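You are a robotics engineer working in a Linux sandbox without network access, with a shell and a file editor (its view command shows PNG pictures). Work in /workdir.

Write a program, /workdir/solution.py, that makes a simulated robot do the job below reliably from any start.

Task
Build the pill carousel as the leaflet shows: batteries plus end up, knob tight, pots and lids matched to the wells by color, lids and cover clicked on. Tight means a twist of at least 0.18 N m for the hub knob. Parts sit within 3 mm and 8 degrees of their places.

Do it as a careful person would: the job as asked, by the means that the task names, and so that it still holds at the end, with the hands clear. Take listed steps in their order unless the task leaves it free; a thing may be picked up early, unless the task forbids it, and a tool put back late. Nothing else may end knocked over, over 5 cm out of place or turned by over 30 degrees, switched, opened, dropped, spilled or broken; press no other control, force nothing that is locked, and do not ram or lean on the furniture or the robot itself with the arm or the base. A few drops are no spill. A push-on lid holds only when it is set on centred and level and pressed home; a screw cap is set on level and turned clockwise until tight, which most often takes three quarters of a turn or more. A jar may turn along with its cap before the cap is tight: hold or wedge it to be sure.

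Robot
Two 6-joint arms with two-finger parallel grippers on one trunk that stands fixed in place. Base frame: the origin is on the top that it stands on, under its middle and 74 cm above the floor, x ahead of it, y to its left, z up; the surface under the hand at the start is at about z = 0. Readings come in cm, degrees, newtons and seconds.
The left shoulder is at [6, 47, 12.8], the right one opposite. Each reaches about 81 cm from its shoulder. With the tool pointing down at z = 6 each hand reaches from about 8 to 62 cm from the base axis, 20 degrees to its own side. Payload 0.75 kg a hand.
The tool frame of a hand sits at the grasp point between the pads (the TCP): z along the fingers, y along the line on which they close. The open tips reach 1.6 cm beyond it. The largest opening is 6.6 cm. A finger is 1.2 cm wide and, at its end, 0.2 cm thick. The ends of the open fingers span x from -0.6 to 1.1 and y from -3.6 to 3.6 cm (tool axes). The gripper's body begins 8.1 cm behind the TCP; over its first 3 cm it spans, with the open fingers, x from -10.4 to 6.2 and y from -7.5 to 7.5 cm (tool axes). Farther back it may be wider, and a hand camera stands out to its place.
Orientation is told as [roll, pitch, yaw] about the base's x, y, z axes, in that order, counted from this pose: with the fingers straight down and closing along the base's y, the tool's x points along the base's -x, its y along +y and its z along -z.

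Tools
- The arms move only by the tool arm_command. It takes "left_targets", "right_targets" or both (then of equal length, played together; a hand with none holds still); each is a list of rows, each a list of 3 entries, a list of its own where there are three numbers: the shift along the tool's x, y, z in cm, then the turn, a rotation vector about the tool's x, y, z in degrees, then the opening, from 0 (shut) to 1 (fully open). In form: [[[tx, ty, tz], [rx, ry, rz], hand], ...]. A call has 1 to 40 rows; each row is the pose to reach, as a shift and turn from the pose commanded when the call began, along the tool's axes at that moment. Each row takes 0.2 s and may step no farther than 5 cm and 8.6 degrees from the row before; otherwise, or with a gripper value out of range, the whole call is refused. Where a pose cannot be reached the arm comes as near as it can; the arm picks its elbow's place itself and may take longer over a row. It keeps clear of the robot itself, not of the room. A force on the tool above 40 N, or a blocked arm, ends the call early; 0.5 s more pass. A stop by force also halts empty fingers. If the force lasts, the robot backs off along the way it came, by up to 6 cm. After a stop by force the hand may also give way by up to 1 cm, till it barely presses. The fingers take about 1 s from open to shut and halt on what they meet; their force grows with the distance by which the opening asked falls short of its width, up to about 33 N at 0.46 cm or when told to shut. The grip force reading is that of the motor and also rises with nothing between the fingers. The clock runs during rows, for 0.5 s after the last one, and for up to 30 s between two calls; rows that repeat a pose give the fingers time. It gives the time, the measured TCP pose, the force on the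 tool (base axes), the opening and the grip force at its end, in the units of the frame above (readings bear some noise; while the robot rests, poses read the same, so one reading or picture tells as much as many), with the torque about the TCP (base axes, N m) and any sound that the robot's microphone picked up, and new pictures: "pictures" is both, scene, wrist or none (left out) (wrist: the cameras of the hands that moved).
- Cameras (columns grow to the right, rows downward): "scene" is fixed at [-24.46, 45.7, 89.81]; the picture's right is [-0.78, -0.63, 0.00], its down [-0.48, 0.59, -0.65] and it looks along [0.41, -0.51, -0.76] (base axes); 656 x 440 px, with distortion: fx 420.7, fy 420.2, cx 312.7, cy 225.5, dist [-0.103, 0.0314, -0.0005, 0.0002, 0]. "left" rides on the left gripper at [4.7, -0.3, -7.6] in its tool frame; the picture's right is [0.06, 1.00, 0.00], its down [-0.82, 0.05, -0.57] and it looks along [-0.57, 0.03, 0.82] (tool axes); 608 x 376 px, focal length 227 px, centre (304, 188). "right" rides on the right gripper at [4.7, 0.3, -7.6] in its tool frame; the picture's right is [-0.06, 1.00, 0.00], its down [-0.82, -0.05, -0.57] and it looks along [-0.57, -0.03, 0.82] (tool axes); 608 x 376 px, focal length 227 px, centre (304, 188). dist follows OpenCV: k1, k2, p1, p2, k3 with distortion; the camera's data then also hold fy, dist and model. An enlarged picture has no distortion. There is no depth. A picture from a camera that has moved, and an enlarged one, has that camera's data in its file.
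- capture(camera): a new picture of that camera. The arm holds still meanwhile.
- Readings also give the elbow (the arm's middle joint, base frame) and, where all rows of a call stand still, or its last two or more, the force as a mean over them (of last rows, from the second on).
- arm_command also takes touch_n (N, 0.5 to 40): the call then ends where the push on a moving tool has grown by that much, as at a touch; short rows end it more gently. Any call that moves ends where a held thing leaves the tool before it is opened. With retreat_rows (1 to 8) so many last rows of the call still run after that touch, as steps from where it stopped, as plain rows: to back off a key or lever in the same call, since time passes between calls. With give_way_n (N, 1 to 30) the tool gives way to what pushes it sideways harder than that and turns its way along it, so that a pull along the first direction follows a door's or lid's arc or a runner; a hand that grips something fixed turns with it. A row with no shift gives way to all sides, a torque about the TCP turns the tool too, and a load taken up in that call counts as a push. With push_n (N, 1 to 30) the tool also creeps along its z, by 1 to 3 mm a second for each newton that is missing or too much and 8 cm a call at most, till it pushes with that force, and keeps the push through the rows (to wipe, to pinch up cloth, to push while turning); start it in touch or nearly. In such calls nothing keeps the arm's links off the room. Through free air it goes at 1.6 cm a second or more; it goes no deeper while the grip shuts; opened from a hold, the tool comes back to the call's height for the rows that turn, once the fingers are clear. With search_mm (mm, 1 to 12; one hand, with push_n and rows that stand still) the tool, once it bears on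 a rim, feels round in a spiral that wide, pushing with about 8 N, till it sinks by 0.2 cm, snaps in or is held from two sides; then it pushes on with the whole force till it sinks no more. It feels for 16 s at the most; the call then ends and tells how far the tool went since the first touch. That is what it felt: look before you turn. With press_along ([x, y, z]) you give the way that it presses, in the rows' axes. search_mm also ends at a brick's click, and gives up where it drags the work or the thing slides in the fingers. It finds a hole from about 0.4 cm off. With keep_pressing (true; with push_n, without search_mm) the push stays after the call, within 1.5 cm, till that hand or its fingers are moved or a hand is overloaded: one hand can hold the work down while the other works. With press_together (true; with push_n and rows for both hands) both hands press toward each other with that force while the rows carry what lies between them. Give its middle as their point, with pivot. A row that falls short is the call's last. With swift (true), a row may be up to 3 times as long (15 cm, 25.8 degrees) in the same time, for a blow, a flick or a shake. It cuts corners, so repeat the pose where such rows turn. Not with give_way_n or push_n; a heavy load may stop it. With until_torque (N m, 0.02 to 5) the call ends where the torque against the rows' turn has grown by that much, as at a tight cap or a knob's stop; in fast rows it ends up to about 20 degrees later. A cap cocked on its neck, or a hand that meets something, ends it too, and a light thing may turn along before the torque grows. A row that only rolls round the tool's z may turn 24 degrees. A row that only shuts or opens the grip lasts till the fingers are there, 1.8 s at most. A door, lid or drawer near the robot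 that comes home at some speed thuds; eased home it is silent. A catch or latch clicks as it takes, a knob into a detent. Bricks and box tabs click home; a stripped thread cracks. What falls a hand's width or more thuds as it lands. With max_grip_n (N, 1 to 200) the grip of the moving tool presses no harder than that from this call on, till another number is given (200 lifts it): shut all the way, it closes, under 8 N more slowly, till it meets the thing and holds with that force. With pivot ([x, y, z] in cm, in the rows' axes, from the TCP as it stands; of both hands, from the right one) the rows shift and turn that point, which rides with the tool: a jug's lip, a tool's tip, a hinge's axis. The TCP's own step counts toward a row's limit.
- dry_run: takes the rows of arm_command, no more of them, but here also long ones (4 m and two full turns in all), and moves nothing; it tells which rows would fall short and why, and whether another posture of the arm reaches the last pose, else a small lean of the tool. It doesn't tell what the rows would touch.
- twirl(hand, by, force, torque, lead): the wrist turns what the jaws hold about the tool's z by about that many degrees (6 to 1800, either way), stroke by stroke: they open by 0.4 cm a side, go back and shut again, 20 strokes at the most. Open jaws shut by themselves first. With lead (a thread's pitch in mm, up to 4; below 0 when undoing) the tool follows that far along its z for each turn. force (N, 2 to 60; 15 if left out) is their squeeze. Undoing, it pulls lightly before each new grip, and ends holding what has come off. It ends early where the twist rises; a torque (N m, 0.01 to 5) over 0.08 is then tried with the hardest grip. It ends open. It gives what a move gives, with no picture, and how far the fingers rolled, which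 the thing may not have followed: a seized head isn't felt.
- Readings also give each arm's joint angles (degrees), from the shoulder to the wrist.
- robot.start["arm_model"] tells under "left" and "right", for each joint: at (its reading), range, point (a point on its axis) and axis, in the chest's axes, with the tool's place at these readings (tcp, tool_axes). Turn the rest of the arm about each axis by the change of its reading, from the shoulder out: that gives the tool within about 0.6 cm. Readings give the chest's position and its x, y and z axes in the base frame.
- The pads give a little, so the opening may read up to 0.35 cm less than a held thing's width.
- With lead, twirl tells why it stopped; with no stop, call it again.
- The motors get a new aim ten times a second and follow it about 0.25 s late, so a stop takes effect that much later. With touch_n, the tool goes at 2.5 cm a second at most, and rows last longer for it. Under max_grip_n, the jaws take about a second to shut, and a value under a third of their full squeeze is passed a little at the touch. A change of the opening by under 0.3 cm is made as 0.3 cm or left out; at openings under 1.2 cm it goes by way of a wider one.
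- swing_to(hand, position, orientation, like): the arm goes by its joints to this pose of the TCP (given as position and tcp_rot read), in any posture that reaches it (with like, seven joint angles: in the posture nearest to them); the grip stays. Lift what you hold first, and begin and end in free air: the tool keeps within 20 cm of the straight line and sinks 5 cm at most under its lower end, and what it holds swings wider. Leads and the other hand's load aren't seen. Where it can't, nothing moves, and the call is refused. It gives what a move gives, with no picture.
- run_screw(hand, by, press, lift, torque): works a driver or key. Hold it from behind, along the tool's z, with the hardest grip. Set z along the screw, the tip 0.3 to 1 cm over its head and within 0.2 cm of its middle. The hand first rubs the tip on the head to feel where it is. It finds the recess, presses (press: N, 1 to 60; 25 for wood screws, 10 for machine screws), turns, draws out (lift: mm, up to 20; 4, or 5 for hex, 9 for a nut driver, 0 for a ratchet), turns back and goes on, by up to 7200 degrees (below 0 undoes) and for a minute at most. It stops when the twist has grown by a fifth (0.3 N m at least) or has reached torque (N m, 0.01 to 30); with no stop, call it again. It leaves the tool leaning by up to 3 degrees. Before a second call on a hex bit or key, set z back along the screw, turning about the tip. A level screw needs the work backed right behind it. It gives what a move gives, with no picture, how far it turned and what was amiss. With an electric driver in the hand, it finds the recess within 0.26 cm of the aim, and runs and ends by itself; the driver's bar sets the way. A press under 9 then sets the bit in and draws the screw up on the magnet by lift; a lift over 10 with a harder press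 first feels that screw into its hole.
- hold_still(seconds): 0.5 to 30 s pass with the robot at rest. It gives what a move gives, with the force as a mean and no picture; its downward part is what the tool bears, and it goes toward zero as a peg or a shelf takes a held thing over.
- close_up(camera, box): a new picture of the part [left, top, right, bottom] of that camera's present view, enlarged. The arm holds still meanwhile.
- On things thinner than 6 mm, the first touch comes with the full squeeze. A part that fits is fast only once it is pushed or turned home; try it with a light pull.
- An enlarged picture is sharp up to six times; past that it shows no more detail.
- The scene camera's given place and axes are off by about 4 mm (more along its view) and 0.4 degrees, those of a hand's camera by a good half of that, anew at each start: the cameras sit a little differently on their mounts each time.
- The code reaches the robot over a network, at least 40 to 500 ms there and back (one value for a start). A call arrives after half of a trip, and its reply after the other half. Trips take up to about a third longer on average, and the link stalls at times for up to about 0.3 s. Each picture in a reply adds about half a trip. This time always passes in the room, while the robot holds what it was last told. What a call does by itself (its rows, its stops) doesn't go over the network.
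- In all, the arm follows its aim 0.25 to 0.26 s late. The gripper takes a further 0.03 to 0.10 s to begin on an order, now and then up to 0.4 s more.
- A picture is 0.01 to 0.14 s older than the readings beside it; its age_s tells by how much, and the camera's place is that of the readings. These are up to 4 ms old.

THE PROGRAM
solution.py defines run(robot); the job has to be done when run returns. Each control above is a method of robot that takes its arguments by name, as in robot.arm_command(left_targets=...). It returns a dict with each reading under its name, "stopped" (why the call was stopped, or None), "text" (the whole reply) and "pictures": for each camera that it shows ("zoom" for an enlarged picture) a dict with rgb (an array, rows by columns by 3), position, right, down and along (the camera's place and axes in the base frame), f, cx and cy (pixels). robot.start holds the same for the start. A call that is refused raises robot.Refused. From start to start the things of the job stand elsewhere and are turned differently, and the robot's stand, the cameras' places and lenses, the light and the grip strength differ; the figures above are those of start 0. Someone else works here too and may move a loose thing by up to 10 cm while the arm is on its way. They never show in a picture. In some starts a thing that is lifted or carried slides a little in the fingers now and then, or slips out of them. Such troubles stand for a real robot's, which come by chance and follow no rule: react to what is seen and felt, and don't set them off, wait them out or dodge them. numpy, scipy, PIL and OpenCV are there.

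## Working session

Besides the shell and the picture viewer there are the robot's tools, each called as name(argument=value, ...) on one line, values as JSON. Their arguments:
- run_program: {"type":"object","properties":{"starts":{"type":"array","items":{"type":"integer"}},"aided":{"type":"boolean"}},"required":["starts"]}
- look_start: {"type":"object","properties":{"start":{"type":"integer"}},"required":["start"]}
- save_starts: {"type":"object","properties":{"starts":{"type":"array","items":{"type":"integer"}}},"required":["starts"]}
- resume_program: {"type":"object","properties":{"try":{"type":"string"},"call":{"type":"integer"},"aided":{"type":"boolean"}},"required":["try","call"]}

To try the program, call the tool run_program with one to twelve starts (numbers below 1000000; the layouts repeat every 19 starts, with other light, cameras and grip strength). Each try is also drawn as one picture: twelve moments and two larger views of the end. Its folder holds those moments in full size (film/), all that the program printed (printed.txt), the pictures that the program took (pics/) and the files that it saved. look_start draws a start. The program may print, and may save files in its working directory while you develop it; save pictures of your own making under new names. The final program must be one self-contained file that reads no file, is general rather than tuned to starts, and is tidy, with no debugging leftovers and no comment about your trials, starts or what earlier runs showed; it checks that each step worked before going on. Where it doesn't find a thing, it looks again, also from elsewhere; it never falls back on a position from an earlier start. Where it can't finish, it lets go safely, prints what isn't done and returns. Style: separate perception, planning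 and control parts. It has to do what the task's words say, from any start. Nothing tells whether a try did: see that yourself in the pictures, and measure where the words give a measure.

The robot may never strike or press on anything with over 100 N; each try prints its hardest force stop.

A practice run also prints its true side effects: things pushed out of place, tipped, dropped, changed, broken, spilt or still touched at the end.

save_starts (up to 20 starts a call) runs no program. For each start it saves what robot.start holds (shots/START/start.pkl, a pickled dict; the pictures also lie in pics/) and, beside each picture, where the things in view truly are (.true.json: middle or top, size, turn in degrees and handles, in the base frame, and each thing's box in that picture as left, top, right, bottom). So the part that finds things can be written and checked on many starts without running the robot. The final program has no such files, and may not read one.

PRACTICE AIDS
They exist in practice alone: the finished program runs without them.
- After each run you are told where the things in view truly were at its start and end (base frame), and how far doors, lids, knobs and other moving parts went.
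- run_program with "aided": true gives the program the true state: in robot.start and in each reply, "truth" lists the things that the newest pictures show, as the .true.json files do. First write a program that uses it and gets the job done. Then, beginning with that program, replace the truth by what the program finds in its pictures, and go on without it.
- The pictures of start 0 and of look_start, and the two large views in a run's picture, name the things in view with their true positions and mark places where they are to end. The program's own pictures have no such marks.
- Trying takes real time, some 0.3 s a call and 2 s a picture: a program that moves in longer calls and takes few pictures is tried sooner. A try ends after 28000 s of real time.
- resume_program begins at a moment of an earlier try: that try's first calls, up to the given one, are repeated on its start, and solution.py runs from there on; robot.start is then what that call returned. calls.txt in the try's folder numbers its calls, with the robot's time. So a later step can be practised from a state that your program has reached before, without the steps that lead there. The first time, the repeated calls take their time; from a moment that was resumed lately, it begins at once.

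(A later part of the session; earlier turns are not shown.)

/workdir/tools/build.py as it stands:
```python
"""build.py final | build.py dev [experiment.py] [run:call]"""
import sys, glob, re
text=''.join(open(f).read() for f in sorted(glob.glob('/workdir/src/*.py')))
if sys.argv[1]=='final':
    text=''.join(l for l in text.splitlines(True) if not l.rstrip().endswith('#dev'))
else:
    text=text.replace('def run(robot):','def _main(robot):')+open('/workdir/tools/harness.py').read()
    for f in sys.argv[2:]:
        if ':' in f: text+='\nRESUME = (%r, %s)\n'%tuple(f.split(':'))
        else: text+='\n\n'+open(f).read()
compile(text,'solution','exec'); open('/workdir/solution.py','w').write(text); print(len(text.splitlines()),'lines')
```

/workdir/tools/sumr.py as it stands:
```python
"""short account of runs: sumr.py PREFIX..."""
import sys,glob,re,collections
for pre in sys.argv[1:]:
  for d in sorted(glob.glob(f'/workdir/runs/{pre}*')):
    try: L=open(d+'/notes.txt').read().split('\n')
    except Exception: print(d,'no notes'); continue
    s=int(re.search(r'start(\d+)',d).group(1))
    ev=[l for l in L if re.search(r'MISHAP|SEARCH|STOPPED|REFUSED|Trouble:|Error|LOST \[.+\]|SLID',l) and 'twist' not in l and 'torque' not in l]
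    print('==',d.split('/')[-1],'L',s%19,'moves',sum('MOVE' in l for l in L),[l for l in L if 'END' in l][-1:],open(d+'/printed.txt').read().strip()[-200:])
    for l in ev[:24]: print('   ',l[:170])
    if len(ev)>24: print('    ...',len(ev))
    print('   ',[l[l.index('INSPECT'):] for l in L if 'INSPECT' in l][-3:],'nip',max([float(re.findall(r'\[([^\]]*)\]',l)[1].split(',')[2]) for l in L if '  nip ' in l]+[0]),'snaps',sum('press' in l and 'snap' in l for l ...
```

run_program(starts=[171,172,173,176,177,178,183,187,188,189])

```text
start 171: the program ran to its end; ended at 1432 s after 636 calls; force stops 0; side effects: none; picture: runs/049_start171/film.png
truly, at the start (base frame, cm): carousel base middle [24.3, 0.3, 3.5], turned -89.0 degrees; battery middle [7.4, 32.0, 2.5], turned -8.0 degrees; battery middle [18.6, 44.8, 2.5], turned 54.0 degrees; pill pot middle [4.7, -12.6, 1.7], turned -177.0 degrees; pill pot middle [24.3, -51.5, 1.7], turned 61.0 degrees; pill pot middle [25.1, -35.3, 1.7], turned -51.0 degrees; pill pot middle [16.4, -35.0, 1.7], turned 18.0 degrees; pill pot middle [26.8, -29.0, 1.7], turned -95.0 degrees; pill pot middle [9.3, -21.4, 1.7], turned -71.0 degrees; pill pot middle [19.8, -17.4, 1.7], turned -73.0 degrees; brass bushing middle [6.8, -3.4, 1.9], turned 101.0 degrees; day wheel middle [32.5, 27.1, 1.8], turned -80.0 degrees; pill pot lid middle [35.2, -50.2, 0.6], turned -17.0 degrees; pill pot lid middle [47.2, -27.7, 0.6], turned -124.0 degrees; pill pot lid middle [30.8, -18.9, 0.6], turned -98.0 degrees; pill pot lid middle [33.9, -35.7, 0.6], turned -82.0 degrees
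truly, at the end (base frame, cm): carousel base middle [24.3, 0.3, 3.5], turned -88.0 degrees; pill pot middle [19.3, 3.3, 4.5], turned 154.0 degrees; pill pot middle [21.6, 8.3, 4.5], turned -163.0 degrees; pill pot middle [27.0, 9.7, 4.5], turned 25.0 degrees; pill pot middle [31.4, 6.2, 4.5], turned 18.0 degrees; pill pot middle [31.5, 0.6, 4.5], turned -78.0 degrees; pill pot middle [27.3, -2.9, 4.5], turned -28.0 degrees; pill pot middle [21.8, -1.6, 4.5], turned -57.0 degrees; day wheel middle [25.7, 3.4, 4.2], turned -89.0 degrees; pill pot lid middle [19.3, 3.3, 5.9], turned 74.0 degrees; pill pot lid middle [21.6, 8.3, 5.9], turned -108.0 degrees; pill pot lid middle [27.0, 9.7, 5.9], turned -95.0 degrees; pill pot lid middle [31.4, 6.2, 5.9], turned -42.0 degrees; pill pot lid middle [31.5, 0.6, 5.9], turned 22.0 degrees; pill pot lid middle [27.3, -2.9, 5.9], turned 175.0 degrees; pill pot lid middle [21.9, -1.7, 6.1], turned 86.0 degrees
Setback with the cover: the cover has slid in the fingers.
Setback with the green pot: the green pot is not where it was.
The carousel is built.

start 172: the program ran to its end; ended at 1575 s after 735 calls; force stops 0; side effects: none; picture: runs/049_start172/film.png
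truly, at the start (base frame, cm): carousel base middle [36.0, 10.3, 3.5], turned 3.0 degrees; battery middle [27.6, 29.9, 2.5], turned -125.0 degrees; battery middle [8.6, 14.0, 2.5], turned -106.0 degrees; pill pot middle [25.9, -8.3, 1.7], turned -116.0 degrees; pill pot middle [33.8, -49.1, 1.7], turned -66.0 degrees; pill pot middle [25.7, -33.3, 1.7], turned -75.0 degrees; pill pot middle [6.8, -22.0, 1.7], turned -132.0 degrees; pill pot middle [33.1, -21.7, 1.7], turned -82.0 degrees; pill pot middle [23.1, -20.0, 1.7], turned -118.0 degrees; pill pot middle [30.7, -15.7, 1.7], turned -80.0 degrees; brass bushing middle [17.1, 39.6, 1.9], turned -168.0 degrees; day wheel middle [41.3, 37.0, 1.8], turned -180.0 degrees; pill pot lid middle [32.4, -36.8, 0.6], turned -170.0 degrees; pill pot lid middle [57.8, -19.8, 0.6], turned -114.0 degrees; pill pot lid middle [39.7, -10.0, 0.6], turned -126.0 degrees; pill pot lid middle [41.3, -38.0, 0.6], turned -72.0 degrees
truly, at the end (base frame, cm): carousel base middle [35.9, 10.6, 3.5], turned 2.0 degrees; battery middle [46.3, 10.5, 4.9], turned -122.0 degrees; pill pot middle [33.1, 5.6, 4.5], turned -87.0 degrees; pill pot middle [27.9, 7.7, 4.5], turned -4.0 degrees; pill pot middle [26.5, 13.2, 4.5], turned 61.0 degrees; pill pot middle [35.3, 17.9, 4.5], turned -6.0 degrees; pill pot middle [39.0, 13.7, 4.5], turned 5.0 degrees; pill pot middle [37.9, 8.3, 4.5], turned -1.0 degrees; day wheel middle [32.8, 12.0, 4.2], turned 3.0 degrees; pill pot lid middle [33.1, 5.6, 5.9], turned -33.0 degrees; pill pot lid middle [27.9, 7.7, 5.9], turned -20.0 degrees; pill pot lid middle [26.5, 13.2, 5.9], turned -107.0 degrees; pill pot lid middle [29.7, 17.7, 5.9], turned -24.0 degrees; pill pot lid middle [35.3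, 17.9, 5.9], turned 20.0 degrees; pill pot lid middle [39.0, 13.7, 5.9], turned -49.0 degrees; pill pot lid middle [37.9, 8.3, 5.9], turned -153.0 degrees
Setback with the knob: the fingers missed the knob.
The carousel is built.

start 173: the program ran to its end; ended at 1506 s after 685 calls; force stops 0; side effects: none; picture: runs/049_start173/film.png
truly, at the start (base frame, cm): carousel base middle [25.9, 4.0, 3.5], turned -15.0 degrees; battery middle [37.3, 50.1, 2.5], turned -100.0 degrees; battery middle [8.7, 27.2, 2.5], turned 142.0 degrees; pill pot middle [12.7, -17.8, 1.7], turned 50.0 degrees; pill pot middle [12.4, -34.3, 1.7], turned 123.0 degrees; pill pot middle [31.2, -29.3, 1.7], turned -61.0 degrees; pill pot middle [23.6, -35.9, 1.7], turned 128.0 degrees; pill pot middle [31.2, -22.7, 1.7], turned -95.0 degrees; pill pot middle [21.8, -24.8, 1.7], turned -170.0 degrees; pill pot middle [30.5, -15.6, 1.7], turned 26.0 degrees; brass bushing middle [57.1, 39.8, 1.9], turned -12.0 degrees; day wheel middle [40.9, 33.2, 1.8], turned -74.0 degrees; pill pot lid middle [36.9, -41.2, 0.6], turned 180.0 degrees; pill pot lid middle [45.9, -19.0, 0.6], turned -108.0 degrees; pill pot lid middle [38.5, -15.0, 0.6], turned -96.0 degrees; pill pot lid middle [41.4, -30.4, 0.6], turned 156.0 degrees
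truly, at the end (base frame, cm): carousel base middle [25.8, 4.2, 3.5], turned -16.0 degrees; pill pot middle [21.7, 0.2, 4.5], turned 85.0 degrees; pill pot middle [17.5, 3.8, 4.5], turned -70.0 degrees; pill pot middle [17.5, 9.3, 4.5], turned -30.0 degrees; pill pot middle [21.9, 12.7, 4.5], turned -146.0 degrees; pill pot middle [27.3, 11.5, 4.5], turned 12.0 degrees; pill pot middle [29.6, 6.3, 4.5], turned 163.0 degrees; pill pot middle [27.2, 1.4, 4.5], turned 132.0 degrees; day wheel middle [23.2, 6.5, 4.2], turned -14.0 degrees; pill pot lid middle [21.7, 0.2, 5.9], turned -87.0 degrees; pill pot lid middle [17.5, 3.8, 5.9], turned -31.0 degrees; pill pot lid middle [17.5, 9.2, 6.1], turned -77.0 degrees; pill pot lid middle [21.9, 12.7, 5.9], turned -52.0 degrees; pill pot lid middle [27.3, 11.5, 5.9], turned 63.0 degrees; pill pot lid middle [29.6, 6.3, 5.9], turned -77.0 degrees; pill pot lid middle [27.2, 1.4, 5.9], turned 10.0 degrees
Setback with the green pot: the green pot does not go home.
Setback with the orange lid: the orange lid does not go in.
Setback with the orange lid: the orange lid has slid in the fingers.
The carousel is built.

start 176: the program ran to its end; ended at 1212 s after 583 calls; force stops 0; side effects: none; picture: runs/049_start176/film.png
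truly, at the start (base frame, cm): carousel base middle [37.6, -5.8, 3.5], turned 87.0 degrees; battery middle [24.1, 43.3, 2.5], turned 3.0 degrees; pill pot middle [25.1, -26.7, 1.7], turned 163.0 degrees; pill pot middle [28.0, -47.8, 1.7], turned -58.0 degrees; pill pot middle [31.6, -39.6, 1.7], turned -86.0 degrees; pill pot middle [22.8, -38.4, 1.7], turned 3.0 degrees; pill pot middle [31.1, -32.0, 1.7], turned -83.0 degrees; pill pot middle [6.0, -18.7, 1.7], turned -108.0 degrees; pill pot middle [31.0, -26.0, 1.7], turned -90.0 degrees; brass bushing middle [21.1, -16.7, 1.9], turned 76.0 degrees; day wheel middle [39.1, 25.6, 1.8], turned -61.0 degrees; pill pot lid middle [36.9, -50.4, 0.6], turned 46.0 degrees; pill pot lid middle [53.5, -31.3, 0.6], turned -113.0 degrees; pill pot lid middle [36.8, -23.7, 0.6], turned 91.0 degrees; pill pot lid middle [38.0, -41.9, 0.6], turned -92.0 degrees; pill pot lid middle [45.8, -24.1, 0.6], turned 11.0 degrees
truly, at the end (base frame, cm): carousel base middle [37.5, -5.8, 3.5], turned 86.0 degrees; pill pot middle [42.1, -9.3, 4.5], turned 158.0 degrees; pill pot middle [39.3, -14.0, 4.5], turned -62.0 degrees; pill pot middle [33.8, -14.9, 4.5], turned -1.0 degrees; pill pot middle [29.8, -11.2, 4.5], turned 25.0 degrees; pill pot middle [30.2, -5.6, 4.5], turned -58.0 degrees; pill pot middle [34.8, -2.5, 4.5], turned -83.0 degrees; pill pot middle [40.1, -4.1, 4.5], turned -68.0 degrees; day wheel middle [35.8, -8.8, 4.2], turned 86.0 degrees; pill pot lid middle [42.1, -9.3, 5.9], turned 101.0 degrees; pill pot lid middle [39.3, -14.0, 5.9], turned -56.0 degrees; pill pot lid middle [33.8, -14.9, 5.9], turned 12.0 degrees; pill pot lid middle [29.8, -11.2, 5.9], turned -6.0 degrees; pill pot lid middle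 [30.2, -5.6, 5.9], turned 36.0 degrees; pill pot lid middle [34.8, -2.5, 5.9], turned 46.0 degrees; pill pot lid middle [40.1, -4.1, 5.9], turned 5.0 degrees
The carousel is built.

start 177: the program ran to its end; ended at 1369 s after 687 calls; force stops 0; side effects: none; picture: runs/049_start177/film.png
truly, at the start (base frame, cm): carousel base middle [32.3, 5.4, 3.5], turned -90.0 degrees; battery middle [32.0, 56.2, 2.5], turned 170.0 degrees; battery middle [25.4, 49.7, 2.5], turned -120.0 degrees; pill pot middle [19.6, -12.9, 1.7], turned -61.0 degrees; pill pot middle [21.7, -43.3, 1.7], turned 146.0 degrees; pill pot middle [30.8, -29.8, 1.7], turned 144.0 degrees; pill pot middle [23.5, -29.7, 1.7], turned 34.0 degrees; pill pot middle [30.4, -22.5, 1.7], turned -85.0 degrees; pill pot middle [19.0, -19.6, 1.7], turned -70.0 degrees; pill pot middle [29.2, -13.2, 1.7], turned -46.0 degrees; brass bushing middle [19.9, 40.2, 1.9], turned 21.0 degrees; day wheel middle [39.7, 33.2, 1.8], turned -73.0 degrees; pill pot lid middle [46.7, -39.4, 0.6], turned 160.0 degrees; pill pot lid middle [49.7, -20.9, 0.6], turned -137.0 degrees; pill pot lid middle [36.0, -12.7, 0.6], turned -178.0 degrees; pill pot lid middle [37.5, -29.7, 0.6], turned -99.0 degrees
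truly, at the end (base frame, cm): carousel base middle [32.2, 5.6, 3.5], turned -89.0 degrees; pill pot middle [34.9, 15.1, 4.5], turned -156.0 degrees; pill pot middle [39.3, 11.6, 4.5], turned 123.0 degrees; pill pot middle [39.2, 5.9, 4.5], turned -71.0 degrees; pill pot middle [34.8, 2.5, 4.5], turned -13.0 degrees; pill pot middle [29.4, 3.7, 4.5], turned -31.0 degrees; day wheel middle [33.5, 8.8, 4.2], turned -90.0 degrees; pill pot lid middle [27.0, 8.8, 5.9], turned -156.0 degrees; pill pot lid middle [29.6, 13.9, 5.9], turned -47.0 degrees; pill pot lid middle [34.9, 15.1, 5.9], turned -133.0 degrees; pill pot lid middle [39.3, 11.6, 5.9], turned -40.0 degrees; pill pot lid middle [39.2, 5.9, 5.9], turned -52.0 degrees; pill pot lid middle [34.8, 2.5, 5.9], turned 104.0 degrees; pill pot lid middle [29.4, 3.7, 5.9], turned -4.0 degrees; battery cover middle [33.9, -4.8, 5.7], turned 91.0 degrees; hub knob middle [33.6, 8.8, 7.1], turned 142.0 degrees
Setback with the wheel: the fingers missed the wheel.
The carousel is built.

start 178: the program ran to its end; ended at 1232 s after 619 calls; force stops 0; side effects: none; picture: runs/049_start178/film.png
truly, at the start (base frame, cm): carousel base middle [37.3, -4.5, 3.5], turned 0.0 degrees; battery middle [19.0, 19.3, 2.5], turned -99.0 degrees; battery middle [24.0, 33.4, 2.5], turned 130.0 degrees; pill pot middle [18.6, -15.4, 1.7], turned 45.0 degrees; pill pot middle [18.9, -55.3, 1.7], turned 101.0 degrees; pill pot middle [30.2, -42.0, 1.7], turned -94.0 degrees; pill pot middle [10.1, -32.4, 1.7], turned 167.0 degrees; pill pot middle [31.7, -28.7, 1.7], turned -84.0 degrees; pill pot middle [22.5, -33.4, 1.7], turned 59.0 degrees; pill pot middle [24.8, -22.5, 1.7], turned 146.0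 degrees; brass bushing middle [31.5, 45.8, 1.9], turned 5.0 degrees; day wheel middle [41.0, 23.5, 1.8], turned -65.0 degrees; pill pot lid middle [42.1, -54.0, 0.6], turned -100.0 degrees; pill pot lid middle [48.0, -33.3, 0.6], turned -104.0 degrees; pill pot lid middle [42.6, -22.2, 0.6], turned -89.0 degrees; pill pot lid middle [39.0, -42.8, 0.6], turned -94.0 degrees
truly, at the end (base frame, cm): carousel base middle [37.2, -4.3, 3.5], turned -1.0 degrees; pill pot middle [34.0, -9.1, 4.5], turned 90.0 degrees; pill pot middle [28.0, -1.1, 4.5], turned -92.0 degrees; pill pot middle [31.6, 3.1, 4.5], turned -179.0 degrees; pill pot middle [37.2, 3.0, 4.5], turned 4.0 degrees; pill pot middle [40.5, -1.5, 4.5], turned 57.0 degrees; pill pot middle [39.2, -6.9, 4.5], turned 98.0 degrees; brass bushing middle [34.2, -2.7, 4.3], turned -56.0 degrees; day wheel middle [34.3, -2.7, 4.2], turned -2.0 degrees; pill pot lid middle [34.0, -9.1, 5.9], turned -117.0 degrees; pill pot lid middle [29.2, -6.6, 5.9], turned -60.0 degrees; pill pot lid middle [28.0, -1.1, 5.9], turned -45.0 degrees; pill pot lid middle [31.6, 3.1, 5.9], turned -49.0 degrees; pill pot lid middle [37.2, 3.0, 5.9], turned -99.0 degrees; pill pot lid middle [40.5, -1.5, 5.9], turned 88.0 degrees; pill pot lid middle [39.2, -6.9, 5.9], turned 36.0 degrees
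The carousel is built.

start 183: the program ran to its end; ended at 1643 s after 711 calls; force stops 0; side effects: none; picture: runs/049_start183/film.png
truly, at the start (base frame, cm): carousel base middle [32.5, 5.9, 3.5], turned -90.0 degrees; battery middle [21.2, 48.5, 2.5], turned -117.0 degrees; battery middle [13.4, 29.1, 2.5], turned 0.0 degrees; pill pot middle [9.1, -1.8, 1.7], turned 54.0 degrees; pill pot middle [26.7, -38.5, 1.7], turned 148.0 degrees; pill pot middle [31.9, -30.8, 1.7], turned -97.0 degrees; pill pot middle [13.4, -23.0, 1.7], turned -93.0 degrees; pill pot middle [22.3, -13.4, 1.7], turned -90.0 degrees; pill pot middle [25.8, -24.4, 1.7], turned -95.0 degrees; pill pot middle [30.3, -15.3, 1.7], turned 100.0 degrees; brass bushing middle [22.4, 37.9, 1.9], turned 62.0 degrees; day wheel middle [39.5, 34.3, 1.8], turned -61.0 degrees; pill pot lid middle [42.9, -38.6, 0.6], turned -30.0 degrees; pill pot lid middle [62.6, -18.9, 0.6], turned 156.0 degrees; pill pot lid middle [47.4, -13.1, 0.6], turned 118.0 degrees; pill pot lid middle [39.5, -30.1, 0.6], turned -77.0 degrees
truly, at the end (base frame, cm): carousel base middle [32.5, 5.9, 3.5], turned -90.0 degrees; pill pot middle [35.3, 15.2, 4.5], turned -52.0 degrees; pill pot middle [39.7, 11.8, 4.5], turned -28.0 degrees; pill pot middle [39.7, 6.2, 4.5], turned -68.0 degrees; pill pot middle [35.5, 2.7, 4.5], turned -62.0 degrees; pill pot middle [30.1, 3.8, 4.5], turned 132.0 degrees; day wheel middle [34.0, 9.0, 4.2], turned -89.0 degrees; pill pot lid middle [27.5, 8.9, 6.1], turned 16.0 degrees; pill pot lid middle [29.9, 13.9, 5.9], turned 37.0 degrees; pill pot lid middle [35.3, 15.2, 5.9], turned -151.0 degrees; pill pot lid middle [39.7, 11.8, 5.9],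 turned -15.0 degrees; pill pot lid middle [39.8, 6.2, 6.1], turned -59.0 degrees; pill pot lid middle [35.5, 2.7, 5.9], turned 9.0 degrees; pill pot lid middle [30.1, 3.8, 5.9], turned -14.0 degrees; battery cover middle [34.0, -4.6, 5.7], turned 90.0 degrees; hub knob middle [34.0, 9.0, 7.1], turned -70.0 degrees
The carousel is built.

start 187: the program ran to its end; ended at 1751 s after 760 calls; force stops 0; side effects: none; picture: runs/049_start187/film.png
truly, at the start (base frame, cm): carousel base middle [27.7, 12.0, 3.5], turned -90.0 degrees; battery middle [7.8, 19.6, 2.5], turned 159.0 degrees; battery middle [11.3, 33.6, 1.3], turned 3.0 degrees; pill pot middle [10.2, -1.9, 1.7], turned 41.0 degrees; pill pot middle [4.7, -29.8, 1.7], turned -31.0 degrees; pill pot middle [24.5, -30.0, 1.7], turned -73.0 degrees; pill pot middle [16.6, -32.8, 1.7], turned 131.0 degrees; pill pot middle [25.7, -19.8, 1.7], turned -112.0 degrees; pill pot middle [10.1, -17.5, 1.7], turned 144.0 degrees; pill pot middle [19.0, -6.3, 1.7], turned -178.0 degrees; brass bushing middle [10.5, 11.5, 1.9], turned -152.0 degrees; day wheel middle [43.5, 57.3, 1.8], turned -89.0 degrees; pill pot lid middle [34.2, -31.8, 0.6], turned -99.0 degrees; pill pot lid middle [40.8, -18.1, 0.6], turned -103.0 degrees; pill pot lid middle [31.4, -8.1, 0.6], turned -68.0 degrees; pill pot lid middle [33.5, -24.6, 0.6], turned -84.0 degrees
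truly, at the end (base frame, cm): carousel base middle [27.7, 12.1, 3.5], turned -90.0 degrees; pill pot middle [22.8, 15.3, 4.5], turned -50.0 degrees; pill pot middle [25.2, 20.3, 4.5], turned -2.0 degrees; pill pot middle [35.0, 17.9, 4.5], turned -153.0 degrees; pill pot middle [34.9, 12.3, 4.5], turned -126.0 degrees; pill pot middle [30.5, 9.0, 4.5], turned 159.0 degrees; pill pot middle [25.2, 10.3, 4.5], turned 166.0 degrees; day wheel middle [29.2, 15.2, 4.2], turned -91.0 degrees; pill pot lid middle [22.8, 15.3, 5.9], turned -70.0 degrees; pill pot lid middle [25.2, 20.3, 5.9], turned -20.0 degrees; pill pot lid middle [30.6, 21.4, 5.9], turned -7.0 degrees; pill pot lid middle [35.0, 17.9, 5.9], turned -41.0 degrees; pill pot lid middle [34.9, 12.3, 5.9], turned -178.0 degrees; pill pot lid middle [30.5, 9.0, 5.9], turned -93.0 degrees; pill pot lid middle [25.2, 10.3, 5.9], turned 22.0 degrees; battery cover middle [29.2, 1.6, 5.7], turned 90.0 degrees
Setback with the battery: stopped in row 5 (left hand): the held thing left the tool; the commanded pose is now the measured one.
The carousel is built.

start 188: the program ran to its end; ended at 1408 s after 684 calls; force stops 0; side effects: none; picture: runs/049_start188/film.png
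truly, at the start (base frame, cm): carousel base middle [32.5, 5.9, 3.5], turned -90.0 degrees; battery middle [42.7, 55.2, 2.5], turned 69.0 degrees; battery middle [18.4, 47.1, 2.5], turned -157.0 degrees; pill pot middle [16.6, -0.2, 1.7], turned 3.0 degrees; pill pot middle [6.8, -30.8, 1.7], turned 141.0 degrees; pill pot middle [22.5, -29.3, 1.7], turned 41.0 degrees; pill pot middle [6.1, -19.8, 1.7], turned 131.0 degrees; pill pot middle [27.4, -17.8, 1.7], turned 102.0 degrees; pill pot middle [10.4, -8.9, 1.7], turned -105.0 degrees; pill pot middle [21.6, -12.6, 1.7], turned 93.0 degrees; brass bushing middle [48.6, 8.2, 1.9], turned -150.0 degrees; day wheel middle [39.2, 34.1, 1.8], turned -70.0 degrees; pill pot lid middle [27.3, -38.3, 0.6], turned -164.0 degrees; pill pot lid middle [54.0, -21.3, 0.6], turned -101.0 degrees; pill pot lid middle [40.0, -14.9, 0.6], turned -100.0 degrees; pill pot lid middle [37.1, -32.0, 0.6], turned -67.0 degrees
truly, at the end (base frame, cm): carousel base middle [32.5, 5.9, 3.5], turned -90.0 degrees; pill pot middle [27.6, 9.2, 4.5], turned -44.0 degrees; pill pot middle [39.8, 11.7, 4.5], turned -157.0 degrees; pill pot middle [39.7, 6.1, 4.5], turned 146.0 degrees; pill pot middle [35.2, 2.7, 4.5], turned -74.0 degrees; pill pot middle [29.9, 4.1, 4.5], turned 107.0 degrees; brass bushing middle [33.9, 9.1, 4.3], turned -163.0 degrees; day wheel middle [34.0, 9.0, 4.2], turned -91.0 degrees; pill pot lid middle [27.6, 9.2, 5.9], turned -118.0 degrees; pill pot lid middle [30.1, 14.1, 5.9], turned -102.0 degrees; pill pot lid middle [35.5, 15.2, 5.9], turned -71.0 degrees; pill pot lid middle [39.9, 11.7, 6.1], turned -7.0 degrees; pill pot lid middle [39.7, 6.1, 5.9], turned 146.0 degrees; pill pot lid middle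 [35.2, 2.7, 5.9], turned -11.0 degrees; pill pot lid middle [29.9, 4.1, 5.9], turned 0.0 degrees; battery cover middle [34.0, -4.6, 5.7], turned -90.0 degrees
The carousel is built.

start 189: the program ran to its end; ended at 1107 s after 569 calls; force stops 0; side effects: none; picture: runs/049_start189/film.png
truly, at the start (base frame, cm): carousel base middle [27.7, -0.4, 3.5], turned 168.0 degrees; battery middle [21.6, 37.2, 2.5], turned 169.0 degrees; battery middle [9.2, 18.7, 2.5], turned 112.0 degrees; pill pot middle [6.6, -9.4, 1.7], turned 34.0 degrees; pill pot middle [30.7, -48.7, 1.7], turned -61.0 degrees; pill pot middle [20.5, -38.3, 1.7], turned 85.0 degrees; pill pot middle [25.1, -19.9, 1.7], turned -171.0 degrees; pill pot middle [28.1, -29.7, 1.7], turned -74.0 degrees; pill pot middle [17.2, -25.7, 1.7], turned 121.0 degrees; pill pot middle [31.2, -21.7, 1.7], turned -106.0 degrees; brass bushing middle [33.6, 47.6, 1.9], turned 137.0 degrees; day wheel middle [41.0, 28.5, 1.8], turned -65.0 degrees; pill pot lid middle [38.7, -45.4, 0.6], turned 177.0 degrees; pill pot lid middle [55.8, -25.4, 0.6], turned 83.0 degrees; pill pot lid middle [40.4, -19.1, 0.6], turned -106.0 degrees; pill pot lid middle [32.1, -37.7, 0.6], turned -153.0 degrees
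truly, at the end (base frame, cm): carousel base middle [27.7, -0.3, 3.5], turned 169.0 degrees; pill pot middle [31.8, 3.9, 4.5], turned 53.0 degrees; pill pot middle [36.2, 0.6, 4.5], turned 4.0 degrees; pill pot middle [36.5, -4.9, 4.5], turned 75.0 degrees; pill pot middle [32.2, -8.5, 4.5], turned -136.0 degrees; pill pot middle [24.2, -2.6, 4.5], turned 96.0 degrees; pill pot middle [26.4, 2.4, 4.5], turned 7.0 degrees; brass bushing middle [30.5, -2.3, 4.3], turned 79.0 degrees; day wheel middle [30.6, -2.3, 4.2], turned 169.0 degrees; pill pot lid middle [31.8, 3.9, 5.9], turned -164.0 degrees; pill pot lid middle [36.2, 0.6, 5.9], turned 121.0 degrees; pill pot lid middle [36.5, -4.9, 5.9], turned -84.0 degrees; pill pot lid middle [32.2, -8.5, 5.9], turned -148.0 degrees; pill pot lid middle [26.8, -7.5, 5.9], turned -101.0 degrees; pill pot lid middle [24.2, -2.6, 5.9], turned -156.0 degrees; pill pot lid middle [26.4, 2.4, 5.9], turned -3.0 degrees
Setback with the pink lid: the pink lid has slid in the fingers.
The carousel is built.
```

```bash
cd /workdir/tools && python sumr.py 049 | cut -c1-200; grep -c "tight route" ../runs/049*/notes.txt; grep -h "tight route" ../runs/049*/notes.txt | awk '$NF<-0.5'
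```

```text
== 049_start171 L 0 moves 26 ['[636 p128 2042s] END cpu 171.18 peak MB 236'] Setback with the cover: the cover has slid in the fingers.
Setback with the green pot: the green pot is not where it was.
The carousel is built.
    [59 p26 205s] LOST ['bushing']
    [59 p26 205s] SEARCH bushing [ 26.07 -11.89] 0
    [148 p43 422s]    in hand cover sup 0.83 256 SLID pos [0.28 0.01 4.67] moved [-0.05  0.01  0.54] [-0.34 -0.06 -0.06] tint [189.55   0.04   0.62]
    [148 p43 422s] MISHAP the cover has slid in the fingers 
    [288 p66 881s] MISHAP the green pot is not where it was 
    [289 p66 883s] SEARCH green pot [ 16.13 -34.82] 0
    [351 p79 1049s]    in hand orange pot sup 0.67 196 SLID pos [ 0.64 -0.01  3.85] moved [ 0.15 -0.01  0.44] [-0.05  2.39 -0.04] tint [24.59  0.93  0.23]
    ['INSPECT [] [ 0.17 -0.   -1.04]'] nip 0.56 snaps 8 forces [('17', 8), ('2', 1), ('22', 1)]
== 049_start172 L 1 moves 33 ['[735 p142 2177s] END cpu 169.83 peak MB 229'] Setback with the knob: the fingers missed the knob.
The carousel is built.
    [187 p52 508s] MISHAP the fingers missed the knob 
    [189 p52 511s] SEARCH knob [ 5.12 27.01] 0
    ['INSPECT [] [ 0.06 -0.01  0.36]'] nip 0.51 snaps 8 forces [('17', 8), ('22', 2), ('2', 1)]
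== 049_start173 L 2 moves 27 ['[685 p134 2344s] END cpu 211.68 peak MB 231'] h the green pot: the green pot does not go home.
Setback with the orange lid: the orange lid does not go in.
Setback with the orange lid: the orange lid has slid in the fingers.
The carousel is built.
    [282 p64 940s] MISHAP the green pot does not go home 
    [287 p65 953s]    in hand green pot sup 0.61 249 SLID pos [ 0.28 -0.    3.63] moved [ 0.11 -0.01  0.35] [ 0.6   3.22 -0.02] tint [134.91   0.69   0.14]
    [528 p108 1794s] MISHAP the orange lid does not go in 
    [540 p111 1849s]    in hand orange lid sup 0.68 278 SLID pos [ 0.36 -0.1   1.91] moved [ 0.13 -0.09  0.05] [-0.31  4.78 -0.01] tint [26.64  0.85  0.53]
    [540 p111 1849s] MISHAP the orange lid has slid in the fingers 
    ['INSPECT [] [ 0.04 -0.04  2.44]'] nip 0.54 snaps 8 forces [('17', 8), ('2', 1), ('22', 1)]
== 049_start176 L 5 moves 22 ['[583 p119 1749s] END cpu 119.76 peak MB 234'] The carousel is built.
    ['INSPECT [] [ 0.1   0.04 -0.89]'] nip 0.57 snaps 8 forces [('17', 8), ('2', 1)]
== 049_start177 L 6 moves 28 ['[687 p132 1943s] END cpu 157.88 peak MB 236'] Setback with the wheel: the fingers missed the wheel.
The carousel is built.
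    [160 p45 395s] MISHAP the fingers missed the wheel 
    [162 p45 398s] SEARCH wheel [40.07 33.35] 0
    ['INSPECT [] [-0.02 -0.16 -1.76]'] nip 0.52 snaps 8 forces [('17', 8), ('2', 1), ('22', 1)]
== 049_start178 L 7 moves 25 ['[619 p125 1790s] END cpu 135.70 peak MB 238'] The carousel is built.
    ['INSPECT [] [ 0.14  0.03 -0.93]'] nip 0.49 snaps 8 forces [('17', 8), ('22', 3), ('2', 1)]
== 049_start183 L 12 moves 28 ['[711 p139 2378s] END cpu 174.80 peak MB 228'] The carousel is built.
    [59 p26 207s] LOST ['battery']
    [59 p26 207s] SEARCH battery [13.91 29.01] 0
    ['INSPECT [] [ 0.11 -0.02  0.22]'] nip 0.53 snaps 7 forces [('17', 7), ('22', 2), ('2', 1)]
== 049_start187 L 16 moves 34 ['[760 p147 2486s] END cpu 211.44 peak MB 232'] Setback with the battery: stopped in row 5 (left hand): the held thing left the tool; the commanded pose is now the measur
The carousel is built.
    [59 p26 227s] LOST ['battery']
    [59 p26 227s] SEARCH battery [ 8.07 19.71] 0
    [107 p37 401s] STOPPED stopped in row 5 (left hand): the held thing left the tool; the commanded pose is now the measured one
    [107 p37 401s] MISHAP stopped in row 5 (left hand): the held thing left the tool; the commanded pose is now the measured one 
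    [110 p37 406s] SEARCH battery [18.33 28.57] 11
    ['INSPECT [] [ 0.03 -0.03 -0.7 ]'] nip 0.49 snaps 8 forces [('17', 8), ('22', 2), ('2', 1)]
== 049_start188 L 17 moves 29 ['[684 p133 2069s] END cpu 174.78 peak MB 231'] The carousel is built.
    ['INSPECT [] [ 0.01 -0.03 -1.68]'] nip 0.61 snaps 8 forces [('17', 8), ('2', 1), ('22', 1)]
== 049_start189 L 18 moves 21 ['[569 p118 1632s] END cpu 122.61 peak MB 246'] Setback with the pink lid: the pink lid has slid in the fingers.
The carousel is built.
    [498 p106 1395s] MISHAP the pink lid has slid in the fingers 
    [503 p107 1406s]    in hand pink lid sup 0.71 342 SLID pos [ 0.31 -0.01  1.99] moved [0.09 0.   0.06] [ 0.59  5.59 -0.39] tint [333.93   0.35   0.61]
    ['INSPECT [] [-0.13 -0.06  1.35]'] nip 0.52 snaps 8 forces [('17', 8), ('2', 1)]
../runs/049_start171/notes.txt:2
../runs/049_start172/notes.txt:1
../runs/049_start173/notes.txt:4
../runs/049_start176/notes.txt:1
../runs/049_start177/notes.txt:1
../runs/049_start178/notes.txt:0
../runs/049_start183/notes.txt:1
../runs/049_start187/notes.txt:2
../runs/049_start188/notes.txt:5
../runs/049_start189/notes.txt:3
[176 p47 480s]    tight route -0.81
[104 p35 343s]    tight route -0.70
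[98 p33 363s]    tight route -0.58
[316 p71 861s]    tight route -0.73
```

```bash
cd /workdir/tools && python build.py final && python lint.py; wc /workdir/solution.py; head -60 /workdir/solution.py; ls /workdir
```

```text
2276 lines
single use: ['__str__', 'run']
undefined: set()
2277 lines; >120: 0 >130: 0 >140: 0 max 120
["                print(f'Setback with the {part}: {mishap}.')", "        print('The carousel is built.')", '        print(f\'Stopped: {trouble}. Not fitted: {", ".join(left) or "nothing"}.\')']
  2276  13083 110965 /workdir/solution.py
"""Builds the pill carousel: batteries, cover, bushing, wheel and knob, then the pots and their lids by colour.

Perception fits the parts' edges to the pictures and learns the arms' errors along with the parts' places.
Planning chooses hands, grasps and paths. Control steers the soft joints. The job ties these together:
it checks each step by eye, by feel or by ear, and tries it again when it has gone wrong.
"""
import contextlib
import functools
import itertools
import math
import os
import re
from dataclasses import dataclass

os.environ['OMP_NUM_THREADS'] = os.environ['OPENBLAS_NUM_THREADS'] = '1'  # the matrices are too small for more

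import cv2
import numpy as np
from scipy.optimize import linear_sum_assignment
from scipy.spatial import ConvexHull
from scipy.spatial.transform import Rotation

# ======================================================================================
# Geometry. Lengths are in cm, angles in degrees, poses are 4 x 4 matrices.
# ======================================================================================

UP = np.array([0.0, 0.0, 1.0])
UPRIGHT = np.eye(4)
TOOL_DOWN = np.diag([-1.0, 1.0, -1.0])


def pose(rotation=None, position=None):
    matrix = np.eye(4)
    if rotation is not None:
        matrix[:3, :3] = rotation
    if position is not None:
        matrix[:3, 3] = position
    return matrix


def inverse(frame):
    return pose(frame[:3, :3].T, -frame[:3, :3].T @ frame[:3, 3])


def carry(frame, points):
    return np.asarray(points, float) @ frame[:3, :3].T + frame[:3, 3]


def turn(vector):
    return Rotation.from_rotvec(vector, degrees=True).as_matrix()


def turn_vector(rotation):
    return Rotation.from_matrix(rotation).as_rotvec(degrees=True)


def standing(x, y, z=0.0, yaw=0.0):
    return pose(turn([0, 0, yaw]), [x, y, z])


bak
exp
pics
runs
shots
solution.py
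src
start0
tools
view
```

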